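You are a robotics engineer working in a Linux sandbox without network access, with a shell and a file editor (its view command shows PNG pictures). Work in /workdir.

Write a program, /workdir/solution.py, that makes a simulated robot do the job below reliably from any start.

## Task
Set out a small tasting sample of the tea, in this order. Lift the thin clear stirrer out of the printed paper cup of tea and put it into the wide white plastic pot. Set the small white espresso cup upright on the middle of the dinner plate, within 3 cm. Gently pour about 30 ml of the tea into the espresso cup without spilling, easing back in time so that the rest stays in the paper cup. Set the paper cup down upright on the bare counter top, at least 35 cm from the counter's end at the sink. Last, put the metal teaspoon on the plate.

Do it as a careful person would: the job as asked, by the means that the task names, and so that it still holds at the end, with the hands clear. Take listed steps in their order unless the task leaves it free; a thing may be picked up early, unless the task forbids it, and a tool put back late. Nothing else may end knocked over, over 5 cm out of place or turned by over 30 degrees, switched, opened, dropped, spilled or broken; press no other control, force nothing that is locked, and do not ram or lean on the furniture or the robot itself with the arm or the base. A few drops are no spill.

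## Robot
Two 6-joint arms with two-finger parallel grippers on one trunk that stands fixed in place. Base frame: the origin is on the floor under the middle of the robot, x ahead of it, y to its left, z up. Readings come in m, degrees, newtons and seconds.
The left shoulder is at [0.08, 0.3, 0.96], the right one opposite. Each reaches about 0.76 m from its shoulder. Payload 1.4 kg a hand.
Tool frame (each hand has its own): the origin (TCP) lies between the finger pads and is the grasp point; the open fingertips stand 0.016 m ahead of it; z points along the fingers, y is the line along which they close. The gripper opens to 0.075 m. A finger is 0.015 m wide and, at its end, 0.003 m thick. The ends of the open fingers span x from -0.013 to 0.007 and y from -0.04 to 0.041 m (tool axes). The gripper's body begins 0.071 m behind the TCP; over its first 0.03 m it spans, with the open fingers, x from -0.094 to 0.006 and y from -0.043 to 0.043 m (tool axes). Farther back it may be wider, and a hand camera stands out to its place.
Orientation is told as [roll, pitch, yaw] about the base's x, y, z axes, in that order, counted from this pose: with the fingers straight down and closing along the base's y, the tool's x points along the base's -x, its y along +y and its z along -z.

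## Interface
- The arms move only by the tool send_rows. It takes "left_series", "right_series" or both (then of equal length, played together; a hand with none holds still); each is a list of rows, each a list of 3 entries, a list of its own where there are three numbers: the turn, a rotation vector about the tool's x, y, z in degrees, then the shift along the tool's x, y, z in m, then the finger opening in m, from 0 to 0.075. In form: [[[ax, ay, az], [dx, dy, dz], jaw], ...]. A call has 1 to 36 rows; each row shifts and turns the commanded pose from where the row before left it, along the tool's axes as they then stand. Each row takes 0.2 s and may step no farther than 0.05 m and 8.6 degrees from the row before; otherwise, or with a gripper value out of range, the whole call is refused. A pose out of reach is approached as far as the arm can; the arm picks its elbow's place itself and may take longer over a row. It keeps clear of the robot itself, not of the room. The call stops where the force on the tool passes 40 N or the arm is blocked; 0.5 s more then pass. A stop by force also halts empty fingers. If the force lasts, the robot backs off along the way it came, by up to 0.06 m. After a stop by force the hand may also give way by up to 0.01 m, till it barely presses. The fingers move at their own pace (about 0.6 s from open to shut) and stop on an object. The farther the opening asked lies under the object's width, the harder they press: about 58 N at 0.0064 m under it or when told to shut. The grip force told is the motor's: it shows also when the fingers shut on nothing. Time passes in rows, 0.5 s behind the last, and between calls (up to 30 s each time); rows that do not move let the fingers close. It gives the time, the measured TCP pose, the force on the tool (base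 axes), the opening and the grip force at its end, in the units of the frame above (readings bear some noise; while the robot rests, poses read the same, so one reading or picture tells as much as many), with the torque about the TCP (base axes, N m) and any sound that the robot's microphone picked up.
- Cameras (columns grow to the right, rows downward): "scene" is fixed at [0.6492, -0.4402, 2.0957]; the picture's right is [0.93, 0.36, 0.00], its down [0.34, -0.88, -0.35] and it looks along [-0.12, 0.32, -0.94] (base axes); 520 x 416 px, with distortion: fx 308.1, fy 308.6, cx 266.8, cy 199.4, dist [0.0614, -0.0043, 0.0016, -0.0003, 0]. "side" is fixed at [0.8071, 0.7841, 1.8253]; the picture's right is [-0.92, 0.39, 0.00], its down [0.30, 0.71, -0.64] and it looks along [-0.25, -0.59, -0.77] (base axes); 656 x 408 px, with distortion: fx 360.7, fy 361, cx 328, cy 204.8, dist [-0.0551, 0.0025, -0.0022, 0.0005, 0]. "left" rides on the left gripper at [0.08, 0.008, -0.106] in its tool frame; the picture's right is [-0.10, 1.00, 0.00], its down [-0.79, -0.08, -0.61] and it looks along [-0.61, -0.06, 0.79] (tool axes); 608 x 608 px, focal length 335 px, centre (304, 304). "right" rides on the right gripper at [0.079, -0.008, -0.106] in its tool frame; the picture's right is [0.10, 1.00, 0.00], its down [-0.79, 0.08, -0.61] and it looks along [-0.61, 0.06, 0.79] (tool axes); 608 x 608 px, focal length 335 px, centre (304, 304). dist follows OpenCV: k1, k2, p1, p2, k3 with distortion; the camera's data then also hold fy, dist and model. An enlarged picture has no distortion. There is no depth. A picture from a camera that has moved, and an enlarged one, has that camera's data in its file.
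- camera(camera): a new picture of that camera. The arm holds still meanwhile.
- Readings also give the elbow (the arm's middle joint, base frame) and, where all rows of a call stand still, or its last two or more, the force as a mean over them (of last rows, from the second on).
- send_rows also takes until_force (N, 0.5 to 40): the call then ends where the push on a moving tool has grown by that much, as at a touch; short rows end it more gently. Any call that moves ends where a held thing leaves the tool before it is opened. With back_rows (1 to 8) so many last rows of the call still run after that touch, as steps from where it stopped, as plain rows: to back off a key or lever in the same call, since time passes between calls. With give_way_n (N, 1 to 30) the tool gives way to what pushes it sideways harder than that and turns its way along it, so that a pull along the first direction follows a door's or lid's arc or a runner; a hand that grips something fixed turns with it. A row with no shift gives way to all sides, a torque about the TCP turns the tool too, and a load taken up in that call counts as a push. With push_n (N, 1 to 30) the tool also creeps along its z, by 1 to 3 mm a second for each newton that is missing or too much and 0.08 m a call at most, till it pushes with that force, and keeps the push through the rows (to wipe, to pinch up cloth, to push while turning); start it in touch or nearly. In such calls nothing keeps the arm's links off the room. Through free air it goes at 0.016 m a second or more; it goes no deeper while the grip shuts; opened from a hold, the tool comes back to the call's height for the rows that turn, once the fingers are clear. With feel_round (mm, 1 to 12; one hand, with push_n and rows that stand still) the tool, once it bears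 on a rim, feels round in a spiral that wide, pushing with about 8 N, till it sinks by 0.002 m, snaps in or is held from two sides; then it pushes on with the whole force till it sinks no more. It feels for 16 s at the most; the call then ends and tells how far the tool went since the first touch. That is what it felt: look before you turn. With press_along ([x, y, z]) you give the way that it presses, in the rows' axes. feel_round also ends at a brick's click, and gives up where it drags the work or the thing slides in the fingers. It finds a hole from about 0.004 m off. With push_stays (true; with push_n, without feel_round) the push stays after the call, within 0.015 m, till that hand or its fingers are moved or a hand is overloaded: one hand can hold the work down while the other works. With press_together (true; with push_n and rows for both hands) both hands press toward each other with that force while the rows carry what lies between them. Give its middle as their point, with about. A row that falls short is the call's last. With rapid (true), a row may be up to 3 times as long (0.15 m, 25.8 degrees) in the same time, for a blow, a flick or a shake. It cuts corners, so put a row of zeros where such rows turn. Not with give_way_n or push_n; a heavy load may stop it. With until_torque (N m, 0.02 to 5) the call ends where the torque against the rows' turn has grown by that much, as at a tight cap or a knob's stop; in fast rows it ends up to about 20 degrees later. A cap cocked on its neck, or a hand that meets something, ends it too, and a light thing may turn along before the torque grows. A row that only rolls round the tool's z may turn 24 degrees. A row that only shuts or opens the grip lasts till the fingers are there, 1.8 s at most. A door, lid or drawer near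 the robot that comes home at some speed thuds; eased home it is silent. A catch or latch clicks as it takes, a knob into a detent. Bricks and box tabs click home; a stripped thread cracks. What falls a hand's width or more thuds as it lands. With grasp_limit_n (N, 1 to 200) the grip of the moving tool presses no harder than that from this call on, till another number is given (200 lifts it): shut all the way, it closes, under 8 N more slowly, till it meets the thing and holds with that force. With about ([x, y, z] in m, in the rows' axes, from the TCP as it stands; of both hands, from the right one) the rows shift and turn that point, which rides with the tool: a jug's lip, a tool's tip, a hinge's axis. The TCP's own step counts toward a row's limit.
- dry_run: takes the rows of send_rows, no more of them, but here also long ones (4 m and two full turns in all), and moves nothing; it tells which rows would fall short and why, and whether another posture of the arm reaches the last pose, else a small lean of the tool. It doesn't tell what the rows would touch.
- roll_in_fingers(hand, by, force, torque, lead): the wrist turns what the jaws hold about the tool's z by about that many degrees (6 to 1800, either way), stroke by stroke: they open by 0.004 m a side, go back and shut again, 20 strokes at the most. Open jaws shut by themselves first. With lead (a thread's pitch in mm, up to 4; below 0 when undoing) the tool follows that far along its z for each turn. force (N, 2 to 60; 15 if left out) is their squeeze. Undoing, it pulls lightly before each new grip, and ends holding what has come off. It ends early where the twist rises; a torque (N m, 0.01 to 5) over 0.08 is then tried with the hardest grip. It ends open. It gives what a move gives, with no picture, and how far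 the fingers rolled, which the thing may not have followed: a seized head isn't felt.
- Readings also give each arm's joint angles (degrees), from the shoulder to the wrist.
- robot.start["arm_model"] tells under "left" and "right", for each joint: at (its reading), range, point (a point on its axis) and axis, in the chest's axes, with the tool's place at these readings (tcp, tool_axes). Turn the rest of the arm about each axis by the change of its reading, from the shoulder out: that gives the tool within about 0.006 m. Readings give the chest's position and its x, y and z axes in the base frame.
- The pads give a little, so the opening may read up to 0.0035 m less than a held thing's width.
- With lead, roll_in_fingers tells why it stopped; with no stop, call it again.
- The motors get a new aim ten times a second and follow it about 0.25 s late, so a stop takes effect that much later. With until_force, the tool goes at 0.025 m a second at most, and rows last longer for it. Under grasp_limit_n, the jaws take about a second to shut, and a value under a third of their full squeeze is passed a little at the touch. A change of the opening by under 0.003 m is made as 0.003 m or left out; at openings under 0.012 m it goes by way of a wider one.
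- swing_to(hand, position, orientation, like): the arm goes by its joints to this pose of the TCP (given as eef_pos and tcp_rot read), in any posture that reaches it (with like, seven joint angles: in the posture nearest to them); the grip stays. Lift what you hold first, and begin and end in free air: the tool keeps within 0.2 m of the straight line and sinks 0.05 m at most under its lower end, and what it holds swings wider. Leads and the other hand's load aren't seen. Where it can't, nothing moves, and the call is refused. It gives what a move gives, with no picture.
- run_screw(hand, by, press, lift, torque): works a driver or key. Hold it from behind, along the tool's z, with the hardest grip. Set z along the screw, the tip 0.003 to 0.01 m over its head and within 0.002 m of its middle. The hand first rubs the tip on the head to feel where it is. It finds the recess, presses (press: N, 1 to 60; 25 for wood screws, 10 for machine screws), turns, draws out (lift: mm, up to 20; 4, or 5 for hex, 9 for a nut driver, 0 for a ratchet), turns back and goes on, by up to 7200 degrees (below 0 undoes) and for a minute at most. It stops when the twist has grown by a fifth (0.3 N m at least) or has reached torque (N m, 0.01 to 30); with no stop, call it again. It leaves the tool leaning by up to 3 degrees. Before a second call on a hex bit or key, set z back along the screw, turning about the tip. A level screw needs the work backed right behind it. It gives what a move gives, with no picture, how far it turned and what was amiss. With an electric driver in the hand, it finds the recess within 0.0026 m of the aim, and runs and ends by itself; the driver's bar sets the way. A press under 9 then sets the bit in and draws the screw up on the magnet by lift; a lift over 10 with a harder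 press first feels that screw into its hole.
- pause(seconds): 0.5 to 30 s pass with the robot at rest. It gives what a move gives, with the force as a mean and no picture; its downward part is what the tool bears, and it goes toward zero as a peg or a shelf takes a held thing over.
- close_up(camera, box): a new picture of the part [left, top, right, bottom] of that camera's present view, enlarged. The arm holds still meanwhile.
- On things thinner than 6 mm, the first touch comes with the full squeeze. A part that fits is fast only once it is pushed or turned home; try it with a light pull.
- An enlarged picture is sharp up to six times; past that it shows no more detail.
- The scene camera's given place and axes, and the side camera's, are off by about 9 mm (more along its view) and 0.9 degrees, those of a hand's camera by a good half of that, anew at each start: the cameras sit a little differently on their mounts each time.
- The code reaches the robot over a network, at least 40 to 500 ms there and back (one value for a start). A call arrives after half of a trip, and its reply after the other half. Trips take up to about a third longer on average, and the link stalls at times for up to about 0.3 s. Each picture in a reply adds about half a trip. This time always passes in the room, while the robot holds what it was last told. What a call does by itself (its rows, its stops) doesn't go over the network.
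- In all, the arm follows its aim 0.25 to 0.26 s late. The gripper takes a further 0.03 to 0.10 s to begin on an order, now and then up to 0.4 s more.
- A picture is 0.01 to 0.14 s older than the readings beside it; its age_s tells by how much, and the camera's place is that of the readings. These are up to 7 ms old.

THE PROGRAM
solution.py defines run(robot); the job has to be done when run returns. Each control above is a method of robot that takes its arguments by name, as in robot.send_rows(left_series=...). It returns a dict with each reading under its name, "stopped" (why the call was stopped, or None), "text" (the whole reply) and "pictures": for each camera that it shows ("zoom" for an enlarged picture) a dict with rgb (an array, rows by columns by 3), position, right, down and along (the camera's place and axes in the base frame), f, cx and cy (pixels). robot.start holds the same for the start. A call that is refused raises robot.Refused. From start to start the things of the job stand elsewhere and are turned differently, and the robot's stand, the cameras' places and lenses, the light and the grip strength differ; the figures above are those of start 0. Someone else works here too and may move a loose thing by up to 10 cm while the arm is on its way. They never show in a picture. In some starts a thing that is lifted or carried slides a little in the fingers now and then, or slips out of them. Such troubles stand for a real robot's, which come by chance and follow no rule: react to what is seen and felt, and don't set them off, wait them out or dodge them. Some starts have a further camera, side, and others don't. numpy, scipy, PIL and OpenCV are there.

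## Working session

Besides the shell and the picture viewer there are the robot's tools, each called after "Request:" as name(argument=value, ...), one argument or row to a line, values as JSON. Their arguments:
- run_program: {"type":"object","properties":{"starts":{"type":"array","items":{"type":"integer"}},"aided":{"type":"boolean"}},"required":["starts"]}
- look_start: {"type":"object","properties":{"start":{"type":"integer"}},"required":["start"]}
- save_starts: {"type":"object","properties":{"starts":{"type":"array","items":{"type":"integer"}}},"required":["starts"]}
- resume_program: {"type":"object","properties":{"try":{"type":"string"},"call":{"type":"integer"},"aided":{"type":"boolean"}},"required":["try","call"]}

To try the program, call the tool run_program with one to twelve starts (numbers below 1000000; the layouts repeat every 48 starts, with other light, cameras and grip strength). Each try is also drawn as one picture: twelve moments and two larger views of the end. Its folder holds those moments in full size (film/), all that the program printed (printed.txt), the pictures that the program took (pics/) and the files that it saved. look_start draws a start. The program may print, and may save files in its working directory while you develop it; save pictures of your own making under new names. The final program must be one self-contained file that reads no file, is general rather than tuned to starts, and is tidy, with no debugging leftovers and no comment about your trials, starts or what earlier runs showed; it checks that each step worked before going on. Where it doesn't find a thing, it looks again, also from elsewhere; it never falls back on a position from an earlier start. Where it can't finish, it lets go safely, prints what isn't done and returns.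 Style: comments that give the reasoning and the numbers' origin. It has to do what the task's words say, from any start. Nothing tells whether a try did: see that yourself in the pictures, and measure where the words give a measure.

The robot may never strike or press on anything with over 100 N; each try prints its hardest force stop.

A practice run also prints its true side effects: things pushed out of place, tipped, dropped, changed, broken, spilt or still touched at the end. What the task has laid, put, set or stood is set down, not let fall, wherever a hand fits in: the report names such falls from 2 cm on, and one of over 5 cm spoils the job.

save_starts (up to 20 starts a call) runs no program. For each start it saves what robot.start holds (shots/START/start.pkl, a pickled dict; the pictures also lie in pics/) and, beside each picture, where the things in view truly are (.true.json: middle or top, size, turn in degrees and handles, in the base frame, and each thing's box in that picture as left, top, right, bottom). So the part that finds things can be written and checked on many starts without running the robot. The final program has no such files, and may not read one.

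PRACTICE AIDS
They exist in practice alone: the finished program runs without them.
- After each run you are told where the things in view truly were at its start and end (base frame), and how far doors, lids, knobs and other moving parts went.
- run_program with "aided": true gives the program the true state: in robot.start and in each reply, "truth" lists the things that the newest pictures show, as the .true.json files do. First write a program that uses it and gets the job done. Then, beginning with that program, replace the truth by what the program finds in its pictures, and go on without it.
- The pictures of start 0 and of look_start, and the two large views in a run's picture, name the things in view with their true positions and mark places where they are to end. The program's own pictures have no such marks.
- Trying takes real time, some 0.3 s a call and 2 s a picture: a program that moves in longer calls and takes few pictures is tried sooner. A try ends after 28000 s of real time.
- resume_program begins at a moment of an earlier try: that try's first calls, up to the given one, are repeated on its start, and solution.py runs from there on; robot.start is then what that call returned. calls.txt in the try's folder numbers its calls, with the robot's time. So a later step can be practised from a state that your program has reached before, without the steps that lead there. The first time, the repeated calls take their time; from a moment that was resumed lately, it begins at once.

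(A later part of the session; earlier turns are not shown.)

Request:
run_program(
  starts=[337,341,342,344,345,347,349,350,351,352,353,354],
)

```text
start 337: the program ran to its end; ended at 281 s after 164 calls; force stops 0; side effects: none; picture: runs/050_start337/film.png
truly, at the start (base frame, m): deli pot middle [0.702, -0.611, 0.881], turned 152.0 degrees; espresso cup middle [0.454, -0.311, 0.878], turned -116.0 degrees; dinner plate middle [0.678, -0.253, 0.862], turned -90.0 degrees; paper cup middle [0.55, -0.498, 0.894], turned -90.0 degrees; cooled counter top top [0.71, 0.55, 0.85], turned -90.0 degrees; teaspoon middle [0.391, -0.509, 0.857], turned 152.0 degrees; ham pack middle [0.43, 0.15, 0.855], turned -90.0 degrees; cooled counter defrost button middle [0.322, -0.541, 0.678], slid to -0.0 (shut 0.0, open 0.004); cooled counter standby button middle [0.322, -0.541, 0.663], slid to -0.0 (shut 0.0, open 0.004); mince portion middle [0.66, 0.27, 0.889], turned 56.0 degrees; mince portion middle [0.66, 0.37, 0.889], turned 67.0 degrees; mince portion middle [0.66, 0.47, 0.889], turned -174.0 degrees; prep board middle [0.71, 0.37, 0.859], turned -88.0 degrees; mince portion middle [0.76, 0.37, 0.889], turned -101.0 degrees; mince portion middle [0.76, 0.47, 0.889], turned 175.0 degrees
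truly, at the end (base frame, m): deli pot middle [0.702, -0.611, 0.881], turned 152.0 degrees; espresso cup middle [0.673, -0.258, 0.883], turned -156.0 degrees; dinner plate middle [0.678, -0.253, 0.862], turned -90.0 degrees; paper cup middle [0.545, -0.072, 0.894], turned -43.0 degrees; cooled counter top top [0.71, 0.55, 0.85], turned -90.0 degrees; teaspoon middle [0.667, -0.185, 0.874], turned -165.0 degrees
truly, parts that move: cooled counter defrost button slides from 0 (shut) to 4 (open) mm: -0 at the start, -0 to -0 on the way, -0 at the end; cooled counter standby button slides from 0 (shut) to 4 (open) mm: -0 at the start, -0 to -0 on the way, -0 at the end; burger press ram slides from 0 (shut) to 97 (open) mm: -0 at the start, -0 to -0 on the way, -0 at the end; burger press lever turns from 0 (shut) to 92 (open) degrees: -0 at the start, -0 to -0 on the way, -0 at the end; condenser panel turns from 0 (shut) to 95 (open) degrees: 0 at the start, 0 to 0 on the way, 0 at the end
All done; the sample reads 27 ml.

start 341: the program ran to its end; ended at 277 s after 169 calls; force stops 0; side effects: none; picture: runs/050_start341/film.png
truly, at the start (base frame, m): drink stirrer middle [0.559, -0.455, 0.907], turned -92.0 degrees; deli pot middle [0.718, -0.57, 0.881], turned 91.0 degrees; espresso cup middle [0.415, -0.265, 0.878], turned 23.0 degrees; dinner plate middle [0.666, -0.152, 0.862], turned 6.0 degrees; paper cup middle [0.55, -0.448, 0.894], turned -90.0 degrees; cooled counter top top [0.71, 0.6, 0.85], turned -90.0 degrees; teaspoon middle [0.377, -0.579, 0.857], turned 113.0 degrees; ham pack middle [0.43, 0.2, 0.855], turned -90.0 degrees; mince portion middle [0.66, 0.32, 0.889], turned 56.0 degrees; cooled counter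 defrost button middle [0.322, -0.491, 0.678], slid to -0.0 (shut 0.0, open 0.004); cooled counter standby button middle [0.322, -0.491, 0.663], slid to -0.0 (shut 0.0, open 0.004); mince portion middle [0.66, 0.42, 0.889], turned 67.0 degrees; prep board middle [0.71, 0.42, 0.859], turned -88.0 degrees; mince portion middle [0.66, 0.52, 0.889], turned -174.0 degrees; mince portion middle [0.76, 0.42, 0.889], turned -101.0 degrees; mince portion middle [0.76, 0.52, 0.889], turned 175.0 degrees
truly, at the end (base frame, m): drink stirrer middle [0.721, -0.557, 0.891], turned -13.0 degrees; deli pot middle [0.718, -0.57, 0.881], turned 91.0 degrees; espresso cup middle [0.679, -0.15, 0.883], turned 29.0 degrees; dinner plate middle [0.666, -0.152, 0.862], turned 6.0 degrees; paper cup middle [0.504, -0.017, 0.894], turned -40.0 degrees; cooled counter top top [0.71, 0.6, 0.85], turned -90.0 degrees; teaspoon middle [0.646, -0.091, 0.873], turned -156.0 degrees
truly, parts that move: cooled counter defrost button slides from 0 (shut) to 4 (open) mm: -0 at the start, -0 to -0 on the way, -0 at the end; cooled counter standby button slides from 0 (shut) to 4 (open) mm: -0 at the start, -0 to -0 on the way, -0 at the end; burger press ram slides from 0 (shut) to 97 (open) mm: -0 at the start, -0 to -0 on the way, -0 at the end; burger press lever turns from 0 (shut) to 92 (open) degrees: -0 at the start, -0 to -0 on the way, -0 at the end
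All done; the sample reads 37 ml.

start 342: the program ran to its end; ended at 298 s after 169 calls; force stops 0; side effects: none; picture: runs/050_start342/film.png
truly, at the start (base frame, m): deli pot middle [0.678, -0.539, 0.881], turned 87.0 degrees; espresso cup middle [0.502, -0.251, 0.878], turned 146.0 degrees; dinner plate middle [0.705, -0.245, 0.862], turned 172.0 degrees; paper cup middle [0.55, -0.498, 0.894], turned -90.0 degrees; cooled counter top top [0.71, 0.55, 0.85], turned -90.0 degrees; teaspoon middle [0.44, -0.579, 0.857], turned -127.0 degrees; ham pack middle [0.43, 0.15, 0.855], turned -90.0 degrees; cooled counter defrost button middle [0.322, -0.541, 0.678], slid to -0.0 (shut 0.0, open 0.004); cooled counter standby button middle [0.322, -0.541, 0.663], slid to -0.0 (shut 0.0, open 0.004); mince portion middle [0.66, 0.27, 0.889], turned 56.0 degrees; mince portion middle [0.66, 0.37, 0.889], turned 67.0 degrees; mince portion middle [0.66, 0.47, 0.889], turned -174.0 degrees; prep board middle [0.71, 0.37, 0.859], turned -88.0 degrees; mince portion middle [0.76, 0.37, 0.889], turned -101.0 degrees; mince portion middle [0.76, 0.47, 0.889], turned 175.0 degrees
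truly, at the end (base frame, m): drink stirrer middle [0.671, -0.55, 0.891], turned 146.0 degrees; deli pot middle [0.678, -0.539, 0.881], turned 87.0 degrees; espresso cup middle [0.699, -0.24, 0.883], turned 170.0 degrees; dinner plate middle [0.705, -0.245, 0.862], turned 172.0 degrees; paper cup middle [0.535, -0.082, 0.894], turned -46.0 degrees; cooled counter top top [0.71, 0.55, 0.85], turned -90.0 degrees; teaspoon middle [0.69, -0.32, 0.876], turned 175.0 degrees
truly, parts that move: cooled counter defrost button slides from 0 (shut) to 4 (open) mm: -0 at the start, -0 to -0 on the way, -0 at the end; cooled counter standby button slides from 0 (shut) to 4 (open) mm: -0 at the start, -0 to -0 on the way, -0 at the end; burger press ram slides from 0 (shut) to 97 (open) mm: -0 at the start, -0 to -0 on the way, -0 at the end; burger press lever turns from 0 (shut) to 92 (open) degrees: -0 at the start, -0 to -0 on the way, -0 at the end
All done; the sample reads 29 ml.

start 344: the program ran to its end; ended at 251 s after 172 calls; force stops 0; side effects: none; picture: runs/050_start344/film.png
truly, at the start (base frame, m): drink stirrer middle [0.559, -0.455, 0.907], turned -92.0 degrees; deli pot middle [0.677, -0.49, 0.881], turned -97.0 degrees; espresso cup middle [0.419, -0.243, 0.878], turned -161.0 degrees; dinner plate middle [0.721, -0.241, 0.862], turned 6.0 degrees; paper cup middle [0.55, -0.448, 0.894], turned -90.0 degrees; cooled counter top top [0.71, 0.6, 0.85], turned -90.0 degrees; teaspoon middle [0.558, -0.588, 0.857], turned -110.0 degrees; ham pack middle [0.43, 0.2, 0.855], turned -90.0 degrees; cooled counter defrost button middle [0.322, -0.491, 0.678], slid to -0.0 (shut 0.0, open 0.004); mince portion middle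 [0.66, 0.32, 0.889], turned 56.0 degrees; cooled counter standby button middle [0.322, -0.491, 0.663], slid to -0.0 (shut 0.0, open 0.004); mince portion middle [0.66, 0.42, 0.889], turned 67.0 degrees; prep board middle [0.71, 0.42, 0.859], turned -88.0 degrees; mince portion middle [0.66, 0.52, 0.889], turned -174.0 degrees; mince portion middle [0.76, 0.42, 0.889], turned -101.0 degrees; mince portion middle [0.76, 0.52, 0.889], turned 175.0 degrees
truly, at the end (base frame, m): drink stirrer middle [0.687, -0.48, 0.891], turned -31.0 degrees; deli pot middle [0.677, -0.49, 0.881], turned -97.0 degrees; espresso cup middle [0.716, -0.243, 0.883], turned -168.0 degrees; dinner plate middle [0.721, -0.241, 0.862], turned 6.0 degrees; paper cup middle [0.568, -0.088, 0.894], turned -50.0 degrees; cooled counter top top [0.71, 0.6, 0.85], turned -90.0 degrees; teaspoon middle [0.717, -0.313, 0.871], turned -32.0 degrees
truly, parts that move: cooled counter defrost button slides from 0 (shut) to 4 (open) mm: -0 at the start, -0 to -0 on the way, -0 at the end; cooled counter standby button slides from 0 (shut) to 4 (open) mm: -0 at the start, -0 to -0 on the way, -0 at the end; burger press ram slides from 0 (shut) to 97 (open) mm: -0 at the start, -0 to -0 on the way, -0 at the end; burger press lever turns from 0 (shut) to 92 (open) degrees: -0 at the start, -0 to -0 on the way, -0 at the end
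All done; the sample reads 30 ml.

start 345: the program ran to its end; ended at 307 s after 187 calls; force stops 0; side effects: none; picture: runs/050_start345/film.png
truly, at the start (base frame, m): drink stirrer middle [0.559, -0.455, 0.907], turned -92.0 degrees; deli pot middle [0.735, -0.478, 0.881], turned 175.0 degrees; espresso cup middle [0.403, -0.206, 0.878], turned -171.0 degrees; dinner plate middle [0.63, -0.185, 0.862], turned -67.0 degrees; paper cup middle [0.55, -0.448, 0.894], turned -90.0 degrees; cooled counter top top [0.71, 0.6, 0.85], turned -90.0 degrees; teaspoon middle [0.55, -0.566, 0.857], turned -118.0 degrees; ham pack middle [0.43, 0.2, 0.855], turned -90.0 degrees; cooled counter defrost button middle [0.322, -0.491, 0.678], slid to -0.0 (shut 0.0, open 0.004); mince portion middle [0.66, 0.32, 0.889], turned 56.0 degrees; cooled counter standby button middle [0.322, -0.491, 0.663], slid to -0.0 (shut 0.0, open 0.004); mince portion middle [0.66, 0.42, 0.889], turned 67.0 degrees; prep board middle [0.71, 0.42, 0.859], turned -88.0 degrees; mince portion middle [0.66, 0.52, 0.889], turned -174.0 degrees; mince portion middle [0.76, 0.42, 0.889], turned -101.0 degrees; mince portion middle [0.76, 0.52, 0.889], turned 175.0 degrees
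truly, at the end (base frame, m): drink stirrer middle [0.729, -0.49, 0.891], turned -34.0 degrees; deli pot middle [0.735, -0.478, 0.881], turned 175.0 degrees; espresso cup middle [0.623, -0.186, 0.883], turned -173.0 degrees; dinner plate middle [0.63, -0.185, 0.862], turned -67.0 degrees; paper cup middle [0.517, 0.003, 0.894], turned -41.0 degrees; cooled counter top top [0.71, 0.6, 0.85], turned -90.0 degrees; teaspoon middle [0.64, -0.248, 0.87], turned -18.0 degrees
truly, parts that move: cooled counter defrost button slides from 0 (shut) to 4 (open) mm: -0 at the start, -0 to -0 on the way, -0 at the end; cooled counter standby button slides from 0 (shut) to 4 (open) mm: -0 at the start, -0 to -0 on the way, -0 at the end; burger press ram slides from 0 (shut) to 97 (open) mm: -0 at the start, -0 to -0 on the way, -0 at the end; burger press lever turns from 0 (shut) to 92 (open) degrees: -0 at the start, -0 to -0 on the way, -0 at the end
All done; the sample reads 26 ml.

start 347: the program ran to its end; ended at 268 s after 164 calls; force stops 0; side effects: none; picture: runs/050_start347/film.png
truly, at the start (base frame, m): deli pot middle [0.663, -0.391, 0.881], turned 121.0 degrees; espresso cup middle [0.36, -0.268, 0.878], turned -8.0 degrees; dinner plate middle [0.587, -0.172, 0.862], turned 91.0 degrees; paper cup middle [0.55, -0.398, 0.894], turned -90.0 degrees; cooled counter top top [0.71, 0.65, 0.85], turned -90.0 degrees; teaspoon middle [0.382, -0.548, 0.857], turned 147.0 degrees; ham pack middle [0.43, 0.25, 0.855], turned -90.0 degrees; mince portion middle [0.66, 0.37, 0.889], turned 56.0 degrees; cooled counter defrost button middle [0.322, -0.441, 0.678], slid to -0.0 (shut 0.0, open 0.004); cooled counter standby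 button middle [0.322, -0.441, 0.663], slid to -0.0 (shut 0.0, open 0.004); mince portion middle [0.66, 0.47, 0.889], turned 67.0 degrees; prep board middle [0.71, 0.47, 0.859], turned -88.0 degrees; mince portion middle [0.66, 0.57, 0.889], turned -174.0 degrees; mince portion middle [0.76, 0.47, 0.889], turned -101.0 degrees; deep steel pan middle [0.592, -0.818, 0.94], turned -1.0 degrees
truly, at the end (base frame, m): drink stirrer middle [0.66, -0.405, 0.892], turned -76.0 degrees; deli pot middle [0.663, -0.391, 0.881], turned 121.0 degrees; espresso cup middle [0.598, -0.17, 0.883], turned 0.0 degrees; dinner plate middle [0.587, -0.172, 0.862], turned 91.0 degrees; paper cup middle [0.548, 0.048, 0.894], turned -36.0 degrees; cooled counter top top [0.71, 0.65, 0.85], turned -90.0 degrees; teaspoon middle [0.613, -0.232, 0.869], turned 179.0 degrees
truly, parts that move: cooled counter defrost button slides from 0 (shut) to 4 (open) mm: -0 at the start, -0 to -0 on the way, -0 at the end; cooled counter standby button slides from 0 (shut) to 4 (open) mm: -0 at the start, -0 to -0 on the way, -0 at the end; burger press ram slides from 0 (shut) to 97 (open) mm: -0 at the start, -0 to -0 on the way, -0 at the end; burger press lever turns from 0 (shut) to 92 (open) degrees: -0 at the start, -0 to -0 on the way, -0 at the end
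All done; the sample reads 30 ml.

start 349: the program ran to its end; ended at 485 s after 230 calls; force stops 0; side effects: none; picture: runs/050_start349/film.png
truly, at the start (base frame, m): deli pot middle [0.514, -0.554, 0.881], turned 174.0 degrees; espresso cup middle [0.373, -0.221, 0.878], turned 42.0 degrees; dinner plate middle [0.69, -0.152, 0.862], turned -88.0 degrees; paper cup middle [0.55, -0.448, 0.894], turned -90.0 degrees; cooled counter top top [0.71, 0.6, 0.85], turned -90.0 degrees; teaspoon middle [0.38, -0.483, 0.857], turned -118.0 degrees; ham pack middle [0.43, 0.2, 0.855], turned -90.0 degrees; cooled counter defrost button middle [0.322, -0.491, 0.678], slid to -0.0 (shut 0.0, open 0.004); mince portion middle [0.66, 0.32, 0.889], turned 56.0 degrees; cooled counter standby button middle [0.322, -0.491, 0.663], slid to -0.0 (shut 0.0, open 0.004); mince portion middle [0.66, 0.42, 0.889], turned 67.0 degrees; prep board middle [0.71, 0.42, 0.859], turned -88.0 degrees; mince portion middle [0.66, 0.52, 0.889], turned -174.0 degrees; mince portion middle [0.76, 0.42, 0.889], turned -101.0 degrees; mince portion middle [0.76, 0.52, 0.889], turned 175.0 degrees
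truly, at the end (base frame, m): drink stirrer middle [0.518, -0.567, 0.891], turned -150.0 degrees; deli pot middle [0.514, -0.554, 0.881], turned 174.0 degrees; espresso cup middle [0.697, -0.147, 0.883], turned 34.0 degrees; dinner plate middle [0.69, -0.152, 0.862], turned -88.0 degrees; paper cup middle [0.524, -0.019, 0.894], turned -43.0 degrees; cooled counter top top [0.71, 0.6, 0.85], turned -90.0 degrees; teaspoon middle [0.38, -0.483, 0.857], turned -118.0 degrees
truly, parts that move: cooled counter defrost button slides from 0 (shut) to 4 (open) mm: -0 at the start, -0 to -0 on the way, -0 at the end; cooled counter standby button slides from 0 (shut) to 4 (open) mm: -0 at the start, -0 to -0 on the way, -0 at the end; burger press ram slides from 0 (shut) to 97 (open) mm: -0 at the start, -0 to -0 on the way, -0 at the end; burger press lever turns from 0 (shut) to 92 (open) degrees: -0 at the start, -0 to -0 on the way, -0 at the end
Giving up: eight attempts to pour the sample have failed.
Not done: pour the sample.
Not done: put the teaspoon on the plate.

start 350: the program ran to its end; ended at 282 s after 172 calls; force stops 0; side effects: none; picture: runs/050_start350/film.png
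truly, at the start (base frame, m): drink stirrer middle [0.559, -0.505, 0.907], turned -92.0 degrees; deli pot middle [0.584, -0.628, 0.881], turned -180.0 degrees; espresso cup middle [0.471, -0.233, 0.878], turned -39.0 degrees; dinner plate middle [0.716, -0.234, 0.862], turned 158.0 degrees; paper cup middle [0.55, -0.498, 0.894], turned -90.0 degrees; cooled counter top top [0.71, 0.55, 0.85], turned -90.0 degrees; teaspoon middle [0.433, -0.5, 0.857], turned 44.0 degrees; ham pack middle [0.43, 0.15, 0.855], turned -90.0 degrees; cooled counter defrost button middle [0.322, -0.541, 0.678], slid to -0.0 (shut 0.0, open 0.004); cooled counter standby button middle [0.322, -0.541, 0.663], slid to -0.0 (shut 0.0, open 0.004); mince portion middle [0.66, 0.27, 0.889], turned 56.0 degrees; mince portion middle [0.66, 0.37, 0.889], turned 67.0 degrees; mince portion middle [0.66, 0.47, 0.889], turned -174.0 degrees; prep board middle [0.71, 0.37, 0.859], turned -88.0 degrees; mince portion middle [0.76, 0.37, 0.889], turned -101.0 degrees; mince portion middle [0.76, 0.47, 0.889], turned 175.0 degrees
truly, at the end (base frame, m): drink stirrer middle [0.58, -0.641, 0.892], turned -107.0 degrees; deli pot middle [0.584, -0.628, 0.881], turned -180.0 degrees; espresso cup middle [0.727, -0.236, 0.883], turned -18.0 degrees; dinner plate middle [0.716, -0.234, 0.862], turned 158.0 degrees; paper cup middle [0.542, -0.088, 0.894], turned -45.0 degrees; cooled counter top top [0.71, 0.55, 0.85], turned -90.0 degrees; teaspoon middle [0.692, -0.171, 0.87], turned 51.0 degrees
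truly, parts that move: cooled counter defrost button slides from 0 (shut) to 4 (open) mm: -0 at the start, -0 to -0 on the way, -0 at the end; cooled counter standby button slides from 0 (shut) to 4 (open) mm: -0 at the start, -0 to -0 on the way, -0 at the end; burger press ram slides from 0 (shut) to 97 (open) mm: -0 at the start, -0 to -0 on the way, -0 at the end; burger press lever turns from 0 (shut) to 92 (open) degrees: -0 at the start, -0 to -0 on the way, -0 at the end; condenser panel turns from 0 (shut) to 95 (open) degrees: 0 at the start, 0 to 0 on the way, 0 at the end
All done; the sample reads 31 ml.

start 351: the program ran to its end; ended at 288 s after 171 calls; force stops 0; side effects: none; picture: runs/050_start351/film.png
truly, at the start (base frame, m): deli pot middle [0.598, -0.62, 0.881], turned -140.0 degrees; espresso cup middle [0.485, -0.196, 0.878], turned 75.0 degrees; dinner plate middle [0.66, -0.33, 0.862], turned -90.0 degrees; paper cup middle [0.55, -0.498, 0.894], turned -90.0 degrees; cooled counter top top [0.71, 0.55, 0.85], turned -90.0 degrees; teaspoon middle [0.352, -0.596, 0.857], turned -112.0 degrees; ham pack middle [0.43, 0.15, 0.855], turned -90.0 degrees; cooled counter defrost button middle [0.322, -0.541, 0.678], slid to -0.0 (shut 0.0, open 0.004); mince portion middle [0.66, 0.27, 0.889], turned 56.0 degrees; cooled counter standby button middle [0.322, -0.541, 0.663], slid to -0.0 (shut 0.0, open 0.004); mince portion middle [0.66, 0.37, 0.889], turned 67.0 degrees; mince portion middle [0.66, 0.47, 0.889], turned -174.0 degrees; prep board middle [0.71, 0.37, 0.859], turned -88.0 degrees; mince portion middle [0.76, 0.37, 0.889], turned -101.0 degrees; mince portion middle [0.76, 0.47, 0.889],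 turned 175.0 degrees
truly, at the end (base frame, m): drink stirrer middle [0.594, -0.632, 0.89], turned -21.0 degrees; deli pot middle [0.598, -0.62, 0.881], turned -140.0 degrees; espresso cup middle [0.672, -0.328, 0.883], turned 28.0 degrees; dinner plate middle [0.66, -0.33, 0.862], turned -90.0 degrees; paper cup middle [0.539, -0.134, 0.894], turned -49.0 degrees; cooled counter top top [0.71, 0.55, 0.85], turned -90.0 degrees; teaspoon middle [0.65, -0.267, 0.869], turned -12.0 degrees
truly, parts that move: cooled counter defrost button slides from 0 (shut) to 4 (open) mm: -0 at the start, -0 to -0 on the way, -0 at the end; cooled counter standby button slides from 0 (shut) to 4 (open) mm: -0 at the start, -0 to -0 on the way, -0 at the end; burger press ram slides from 0 (shut) to 97 (open) mm: -0 at the start, -0 to -0 on the way, -0 at the end; burger press lever turns from 0 (shut) to 92 (open) degrees: -0 at the start, -0 to -0 on the way, -0 at the end; condenser panel turns from 0 (shut) to 95 (open) degrees: 0 at the start, 0 to 0 on the way, 0 at the end
All done; the sample reads 28 ml.

start 352: the program ran to its end; ended at 277 s after 189 calls; force stops 0; side effects: none; picture: runs/050_start352/film.png
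truly, at the start (base frame, m): drink stirrer middle [0.559, -0.605, 0.907], turned -92.0 degrees; deli pot middle [0.663, -0.683, 0.881], turned 168.0 degrees; espresso cup middle [0.377, -0.465, 0.878], turned 83.0 degrees; dinner plate middle [0.709, -0.314, 0.862], turned 8.0 degrees; paper cup middle [0.55, -0.598, 0.894], turned -90.0 degrees; cooled counter top top [0.71, 0.45, 0.85], turned -90.0 degrees; teaspoon middle [0.393, -0.622, 0.857], turned 83.0 degrees; cooled counter defrost button middle [0.322, -0.641, 0.678], slid to -0.0 (shut 0.0, open 0.004); cooled counter standby button middle [0.322, -0.641, 0.663], slid to -0.0 (shut 0.0, open 0.004); ham pack middle [0.43, 0.05, 0.855], turned -90.0 degrees; mince portion middle [0.66, 0.27, 0.889], turned 67.0 degrees; mince portion middle [0.66, 0.37, 0.889], turned -174.0 degrees; mince portion middle [0.66, 0.17, 0.889], turned 56.0 degrees; prep board middle [0.71, 0.27, 0.859], turned -88.0 degrees; mince portion middle [0.76, 0.27, 0.889], turned -101.0 degrees; mince portion middle [0.76, 0.37, 0.889], turned 175.0 degrees
truly, at the end (base frame, m): drink stirrer middle [0.671, -0.672, 0.89], turned -34.0 degrees; deli pot middle [0.664, -0.684, 0.881], turned 168.0 degrees; espresso cup middle [0.707, -0.309, 0.883], turned 161.0 degrees; dinner plate middle [0.709, -0.314, 0.862], turned 8.0 degrees; paper cup middle [0.565, -0.148, 0.894], turned -43.0 degrees; cooled counter top top [0.71, 0.45, 0.85], turned -90.0 degrees; teaspoon middle [0.698, -0.367, 0.868], turned 153.0 degrees; cooled counter defrost button middle [0.322, -0.641, 0.678], slid to -0.0 (shut 0.0, open 0.004); cooled counter standby button middle [0.322, -0.641, 0.663], slid to -0.0 (shut 0.0, open 0.004)
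truly, parts that move: cooled counter defrost button slides from 0 (shut) to 4 (open) mm: -0 at the start, -0 to -0 on the way, -0 at the end; cooled counter standby button slides from 0 (shut) to 4 (open) mm: -0 at the start, -0 to -0 on the way, -0 at the end; burger press ram slides from 0 (shut) to 97 (open) mm: -0 at the start, -0 to -0 on the way, -0 at the end; burger press lever turns from 0 (shut) to 92 (open) degrees: -0 at the start, -0 to -0 on the way, -0 at the end; condenser panel turns from 0 (shut) to 95 (open) degrees: 0 at the start, 0 to 0 on the way, 0 at the end
While trying to put the teaspoon on the plate: the teaspoon is no longer where it was.
All done; the sample reads 28 ml.

start 353: the program ran to its end; ended at 304 s after 186 calls; force stops 0; side effects: none; picture: runs/050_start353/film.png
truly, at the start (base frame, m): drink stirrer middle [0.559, -0.505, 0.907], turned -92.0 degrees; deli pot middle [0.585, -0.599, 0.881], turned -90.0 degrees; espresso cup middle [0.45, -0.289, 0.878], turned 175.0 degrees; dinner plate middle [0.643, -0.212, 0.862], turned -91.0 degrees; paper cup middle [0.55, -0.498, 0.894], turned -90.0 degrees; cooled counter top top [0.71, 0.55, 0.85], turned -90.0 degrees; teaspoon middle [0.409, -0.571, 0.857], turned 123.0 degrees; ham pack middle [0.43, 0.15, 0.855], turned -90.0 degrees; cooled counter defrost button middle [0.322, -0.541, 0.678], slid to -0.0 (shut 0.0, open 0.004); mince portion middle [0.66, 0.27, 0.889], turned 56.0 degrees; cooled counter standby button middle [0.322, -0.541, 0.663], slid to -0.0 (shut 0.0, open 0.004); mince portion middle [0.66, 0.37, 0.889], turned 67.0 degrees; mince portion middle [0.66, 0.47, 0.889], turned -174.0 degrees; prep board middle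 [0.71, 0.37, 0.859], turned -88.0 degrees; mince portion middle [0.76, 0.37, 0.889], turned -101.0 degrees; mince portion middle [0.76, 0.47, 0.889], turned 175.0 degrees
truly, at the end (base frame, m): drink stirrer middle [0.584, -0.612, 0.89], turned -5.0 degrees; deli pot middle [0.585, -0.599, 0.881], turned -90.0 degrees; espresso cup middle [0.635, -0.211, 0.883], turned 179.0 degrees; dinner plate middle [0.643, -0.212, 0.862], turned -91.0 degrees; paper cup middle [0.519, -0.043, 0.894], turned -40.0 degrees; cooled counter top top [0.71, 0.55, 0.85], turned -90.0 degrees; teaspoon middle [0.65, -0.275, 0.869], turned 165.0 degrees
truly, parts that move: cooled counter defrost button slides from 0 (shut) to 4 (open) mm: -0 at the start, -0 to -0 on the way, -0 at the end; cooled counter standby button slides from 0 (shut) to 4 (open) mm: -0 at the start, -0 to -0 on the way, -0 at the end; burger press ram slides from 0 (shut) to 97 (open) mm: -0 at the start, -0 to -0 on the way, -0 at the end; burger press lever turns from 0 (shut) to 92 (open) degrees: -0 at the start, -0 to -0 on the way, -0 at the end
While trying to set the espresso cup on the plate: the espresso cup has slipped out of the fingers.
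All done; the sample reads 30 ml.

start 354: the program ran to its end; ended at 283 s after 183 calls; force stops 0; side effects: none; picture: runs/050_start354/film.png
truly, at the start (base frame, m): drink stirrer middle [0.559, -0.405, 0.907], turned -92.0 degrees; deli pot middle [0.709, -0.494, 0.881], turned -69.0 degrees; espresso cup middle [0.447, -0.266, 0.878], turned -107.0 degrees; dinner plate middle [0.64, -0.21, 0.862], turned 173.0 degrees; paper cup middle [0.55, -0.398, 0.894], turned -90.0 degrees; cooled counter top top [0.71, 0.65, 0.85], turned -90.0 degrees; teaspoon middle [0.421, -0.534, 0.857], turned 103.0 degrees; ham pack middle [0.43, 0.25, 0.855], turned -90.0 degrees; mince portion middle [0.66, 0.37, 0.889], turned 56.0 degrees; cooled counter defrost button middle [0.322, -0.441, 0.678], slid to -0.0 (shut 0.0, open 0.004); cooled counter standby button middle [0.322, -0.441, 0.663], slid to -0.0 (shut 0.0, open 0.004); mince portion middle [0.66, 0.47, 0.889], turned 67.0 degrees; prep board middle [0.71, 0.47, 0.859], turned -88.0 degrees; mince portion middle [0.66, 0.57, 0.889], turned -174.0 degrees; mince portion middle [0.76, 0.47, 0.889], turned -101.0 degrees; deep steel pan middle [0.592, -0.818, 0.94], turned -1.0 degrees
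truly, at the end (base frame, m): drink stirrer middle [0.716, -0.483, 0.891], turned -30.0 degrees; deli pot middle [0.709, -0.494, 0.881], turned -70.0 degrees; espresso cup middle [0.638, -0.214, 0.883], turned -149.0 degrees; dinner plate middle [0.64, -0.21, 0.862], turned 173.0 degrees; paper cup middle [0.511, -0.029, 0.894], turned -49.0 degrees; cooled counter top top [0.71, 0.65, 0.85], turned -90.0 degrees; teaspoon middle [0.626, -0.148, 0.869], turned -146.0 degrees
truly, parts that move: cooled counter defrost button slides from 0 (shut) to 4 (open) mm: -0 at the start, -0 to -0 on the way, -0 at the end; cooled counter standby button slides from 0 (shut) to 4 (open) mm: -0 at the start, -0 to -0 on the way, -0 at the end; burger press ram slides from 0 (shut) to 97 (open) mm: -0 at the start, -0 to -0 on the way, -0 at the end; burger press lever turns from 0 (shut) to 92 (open) degrees: -0 at the start, -0 to -0 on the way, -0 at the end
While trying to set the espresso cup on the plate: the espresso cup is no longer where it was.
All done; the sample reads 28 ml.
```

```bash
cd /workdir; python lv.py '050_start34[19]'; ls runs/050_start349/pics/*.png | sed 's/.*\///' | tail -n +48 | tr '\n' ' '
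```

```text
050_start341 p014:74 p057:72 p090:72 e126:14 e127:14 e144:38 e145:38 e163:38 p165:36 e166:38 e195:38 p197:36 e198:38 | s 37 ml.
050_start349 p014:71 p055:70 p090:70 e124:6 e142:9 e143:9 e160:9 e161:9 e177:9 e178:9 e195:9 e196:9 e212:9 e213:9 e229:9 e230:9 e245:9 e246:9 | e plate.
103_right.png 105_right.png 110_right.png 114_right.png 116_right.png 124_zoom.png 125_zoom.png 128_left.png 129_zoom.png 133_right.png 135_right.png 142_zoom.png 143_zoom.png 146_left.png 147_zoom.png 150_right.png 153_right.png 160_zoom.png 161_zoom.png 163_left.png 164_zoom.png 168_right.png 170_right.png 177_zoom.png 178_zoom.png 181_left.png 182_zoom.png 185_right.png 188_right.png 195_zoom.png 196_zoom.png 198_left.png 199_zoom.png 203_right.png 205_right.png 212_zoom.png 213_zoom.png 215_left.png 216_zoom.png 220_right.png 222_right.png 229_zoom.png 230_zoom.png 232_left.png 233_zoom.png 236_right.png 239_right.png 245_zoom.png 246_zoom.png 249_left.png 250_zoom.png 254_right.png 
```

View /workdir/runs/050_start349/film.png

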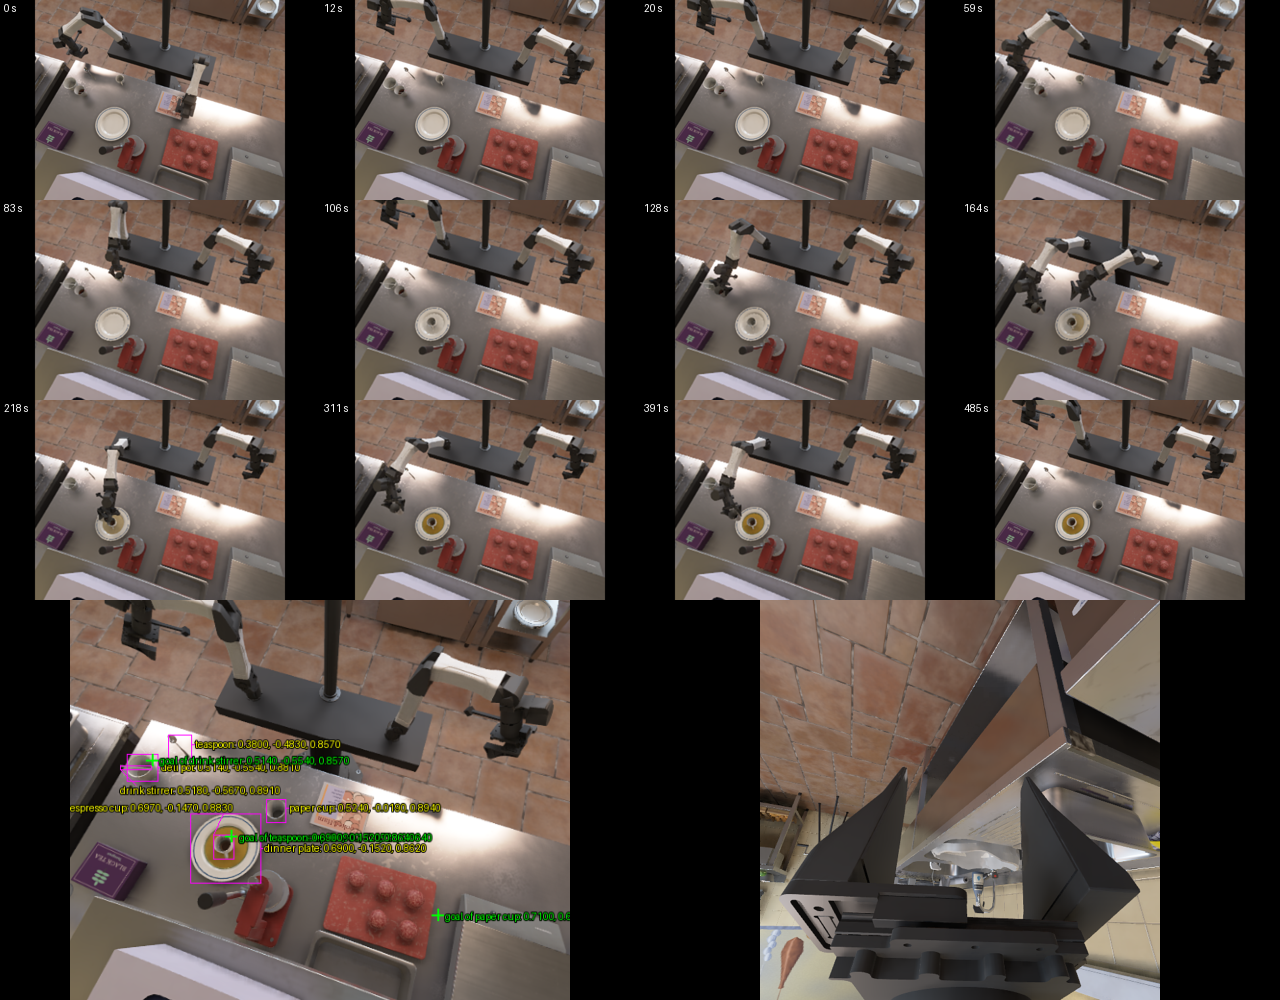

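```bash
cd /workdir; ls; cat runs/050_start349/printed.txt; wc -l src/*.py; ls runs/050_start349/pics | tr '\n' ' '
```

```text
build.py
bundle.py
c1.txt
ctx.py
dry.py
dry1.txt
dry2.txt
dryA.txt
dryB.txt
dryB_old.txt
ed.py
em.py
em2.py
ends.py
esp.pkl
ex.py
f5.py
fake.py
final_046.py
final_050.py
fl.py
fl2.py
fl3.py
fl4.py
fl5.py
fmt.py
lg.py
lipos.py
lv.py
m.py
mk5.py
mk7.py
mk8.py
mkstate.py
old_vision.py
pics
pl.py
rec.pkl
replay.py
rp
runs
shots
solution.py
spoons.pkl
src
src_bak_021
src_bak_022
src_bak_026
src_bak_033
src_bak_044
src_bak_049
src_v11
start0
t.py
t2.py
tools.py
ts.py
vessels.pkl
Giving up: eight attempts to pour the sample have failed.
Not done: pour the sample.
Not done: put the teaspoon on the plate.
   305 src/a_vision.py
   294 src/b_things.py
   402 src/c_arm.py
   215 src/d_survey.py
   321 src/e_plan.py
   463 src/f_job.py
    42 src/p2.py
    96 src/p3.py
    48 src/p4.py
    32 src/p5.py
    36 src/p6.py
    25 src/p7.py
    60 src/probe_base.py
     1 src/truthtab.py
    13 src/y_drop.py
    10 src/y_hide.py
     9 src/y_stop.py
    74 src/z_debug.py
  2446 total
000_left.json 000_left.png 000_right.json 000_right.png 000_scene.json 000_scene.png 000_side.json 000_side.png 006_scene.json 006_scene.png 007_zoom.json 007_zoom.png 008_zoom.json 008_zoom.png 009_scene.json 009_scene.png 010_zoom.json 010_zoom.png 011_scene.json 011_scene.png 012_zoom.json 012_zoom.png 013_scene.json 013_scene.png 014_zoom.json 014_zoom.png 015_scene.json 015_scene.png 016_zoom.json 016_zoom.png 017_zoom.json 017_zoom.png 018_zoom.json 018_zoom.png 019_zoom.json 019_zoom.png 020_zoom.json 020_zoom.png 021_zoom.json 021_zoom.png 023_scene.json 023_scene.png 025_right.json 025_right.png 028_right.json 028_right.png 030_right.json 030_right.png 034_right.json 034_right.png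 042_right.json 042_right.png 053_zoom.json 053_zoom.png 054_zoom.json 054_zoom.png 055_zoom.json 055_zoom.png 056_zoom.json 056_zoom.png 057_zoom.json 057_zoom.png 058_scene.json 058_scene.png 061_right.json 061_right.png 063_right.json 063_right.png 065_right.json 065_right.png 072_right.json 072_right.png 074_right.json 074_right.png 077_right.json 077_right.png 087_zoom.json 087_zoom.png 088_zoom.json 088_zoom.png 090_zoom.json 090_zoom.png 091_zoom.json 091_zoom.png 092_zoom.json 092_zoom.png 093_scene.json 093_scene.png 096_right.json 096_right.png 097_zoom.json 097_zoom.png 101_right.json 101_right.png 103_right.json 103_right.png 105_right.json 105_right.png 110_right.json 110_right.png 114_right.json 114_right.png 116_right.json 116_right.png 124_zoom.json 124_zoom.png 125_zoom.json 125_zoom.png 128_left.json 128_left.png 129_zoom.json 129_zoom.png 133_right.json 133_right.png 135_right.json 135_right.png 142_zoom.json 142_zoom.png 143_zoom.json 143_zoom.png 146_left.json 146_left.png 147_zoom.json 147_zoom.png 150_right.json 150_right.png 153_right.json 153_right.png 160_zoom.json 160_zoom.png 161_zoom.json 161_zoom.png 163_left.json 163_left.png 164_zoom.json 164_zoom.png 168_right.json 168_right.png 170_right.json 170_right.png 177_zoom.json 177_zoom.png 178_zoom.json 178_zoom.png 181_left.json 181_left.png 182_zoom.json 182_zoom.png 185_right.json 185_right.png 188_right.json 188_right.png 195_zoom.json 195_zoom.png 196_zoom.json 196_zoom.png 198_left.json 198_left.png 199_zoom.json 199_zoom.png 203_right.json 203_right.png 205_right.json 205_right.png 212_zoom.json 212_zoom.png 213_zoom.json 213_zoom.png 215_left.json 215_left.png 216_zoom.json 216_zoom.png 220_right.json 220_right.png 222_right.json 222_right.png 229_zoom.json 229_zoom.png 230_zoom.json 230_zoom.png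 232_left.json 232_left.png 233_zoom.json 233_zoom.png 236_right.json 236_right.png 239_right.json 239_right.png 245_zoom.json 245_zoom.png 246_zoom.json 246_zoom.png 249_left.json 249_left.png 250_zoom.json 250_zoom.png 254_right.json 254_right.png 
```

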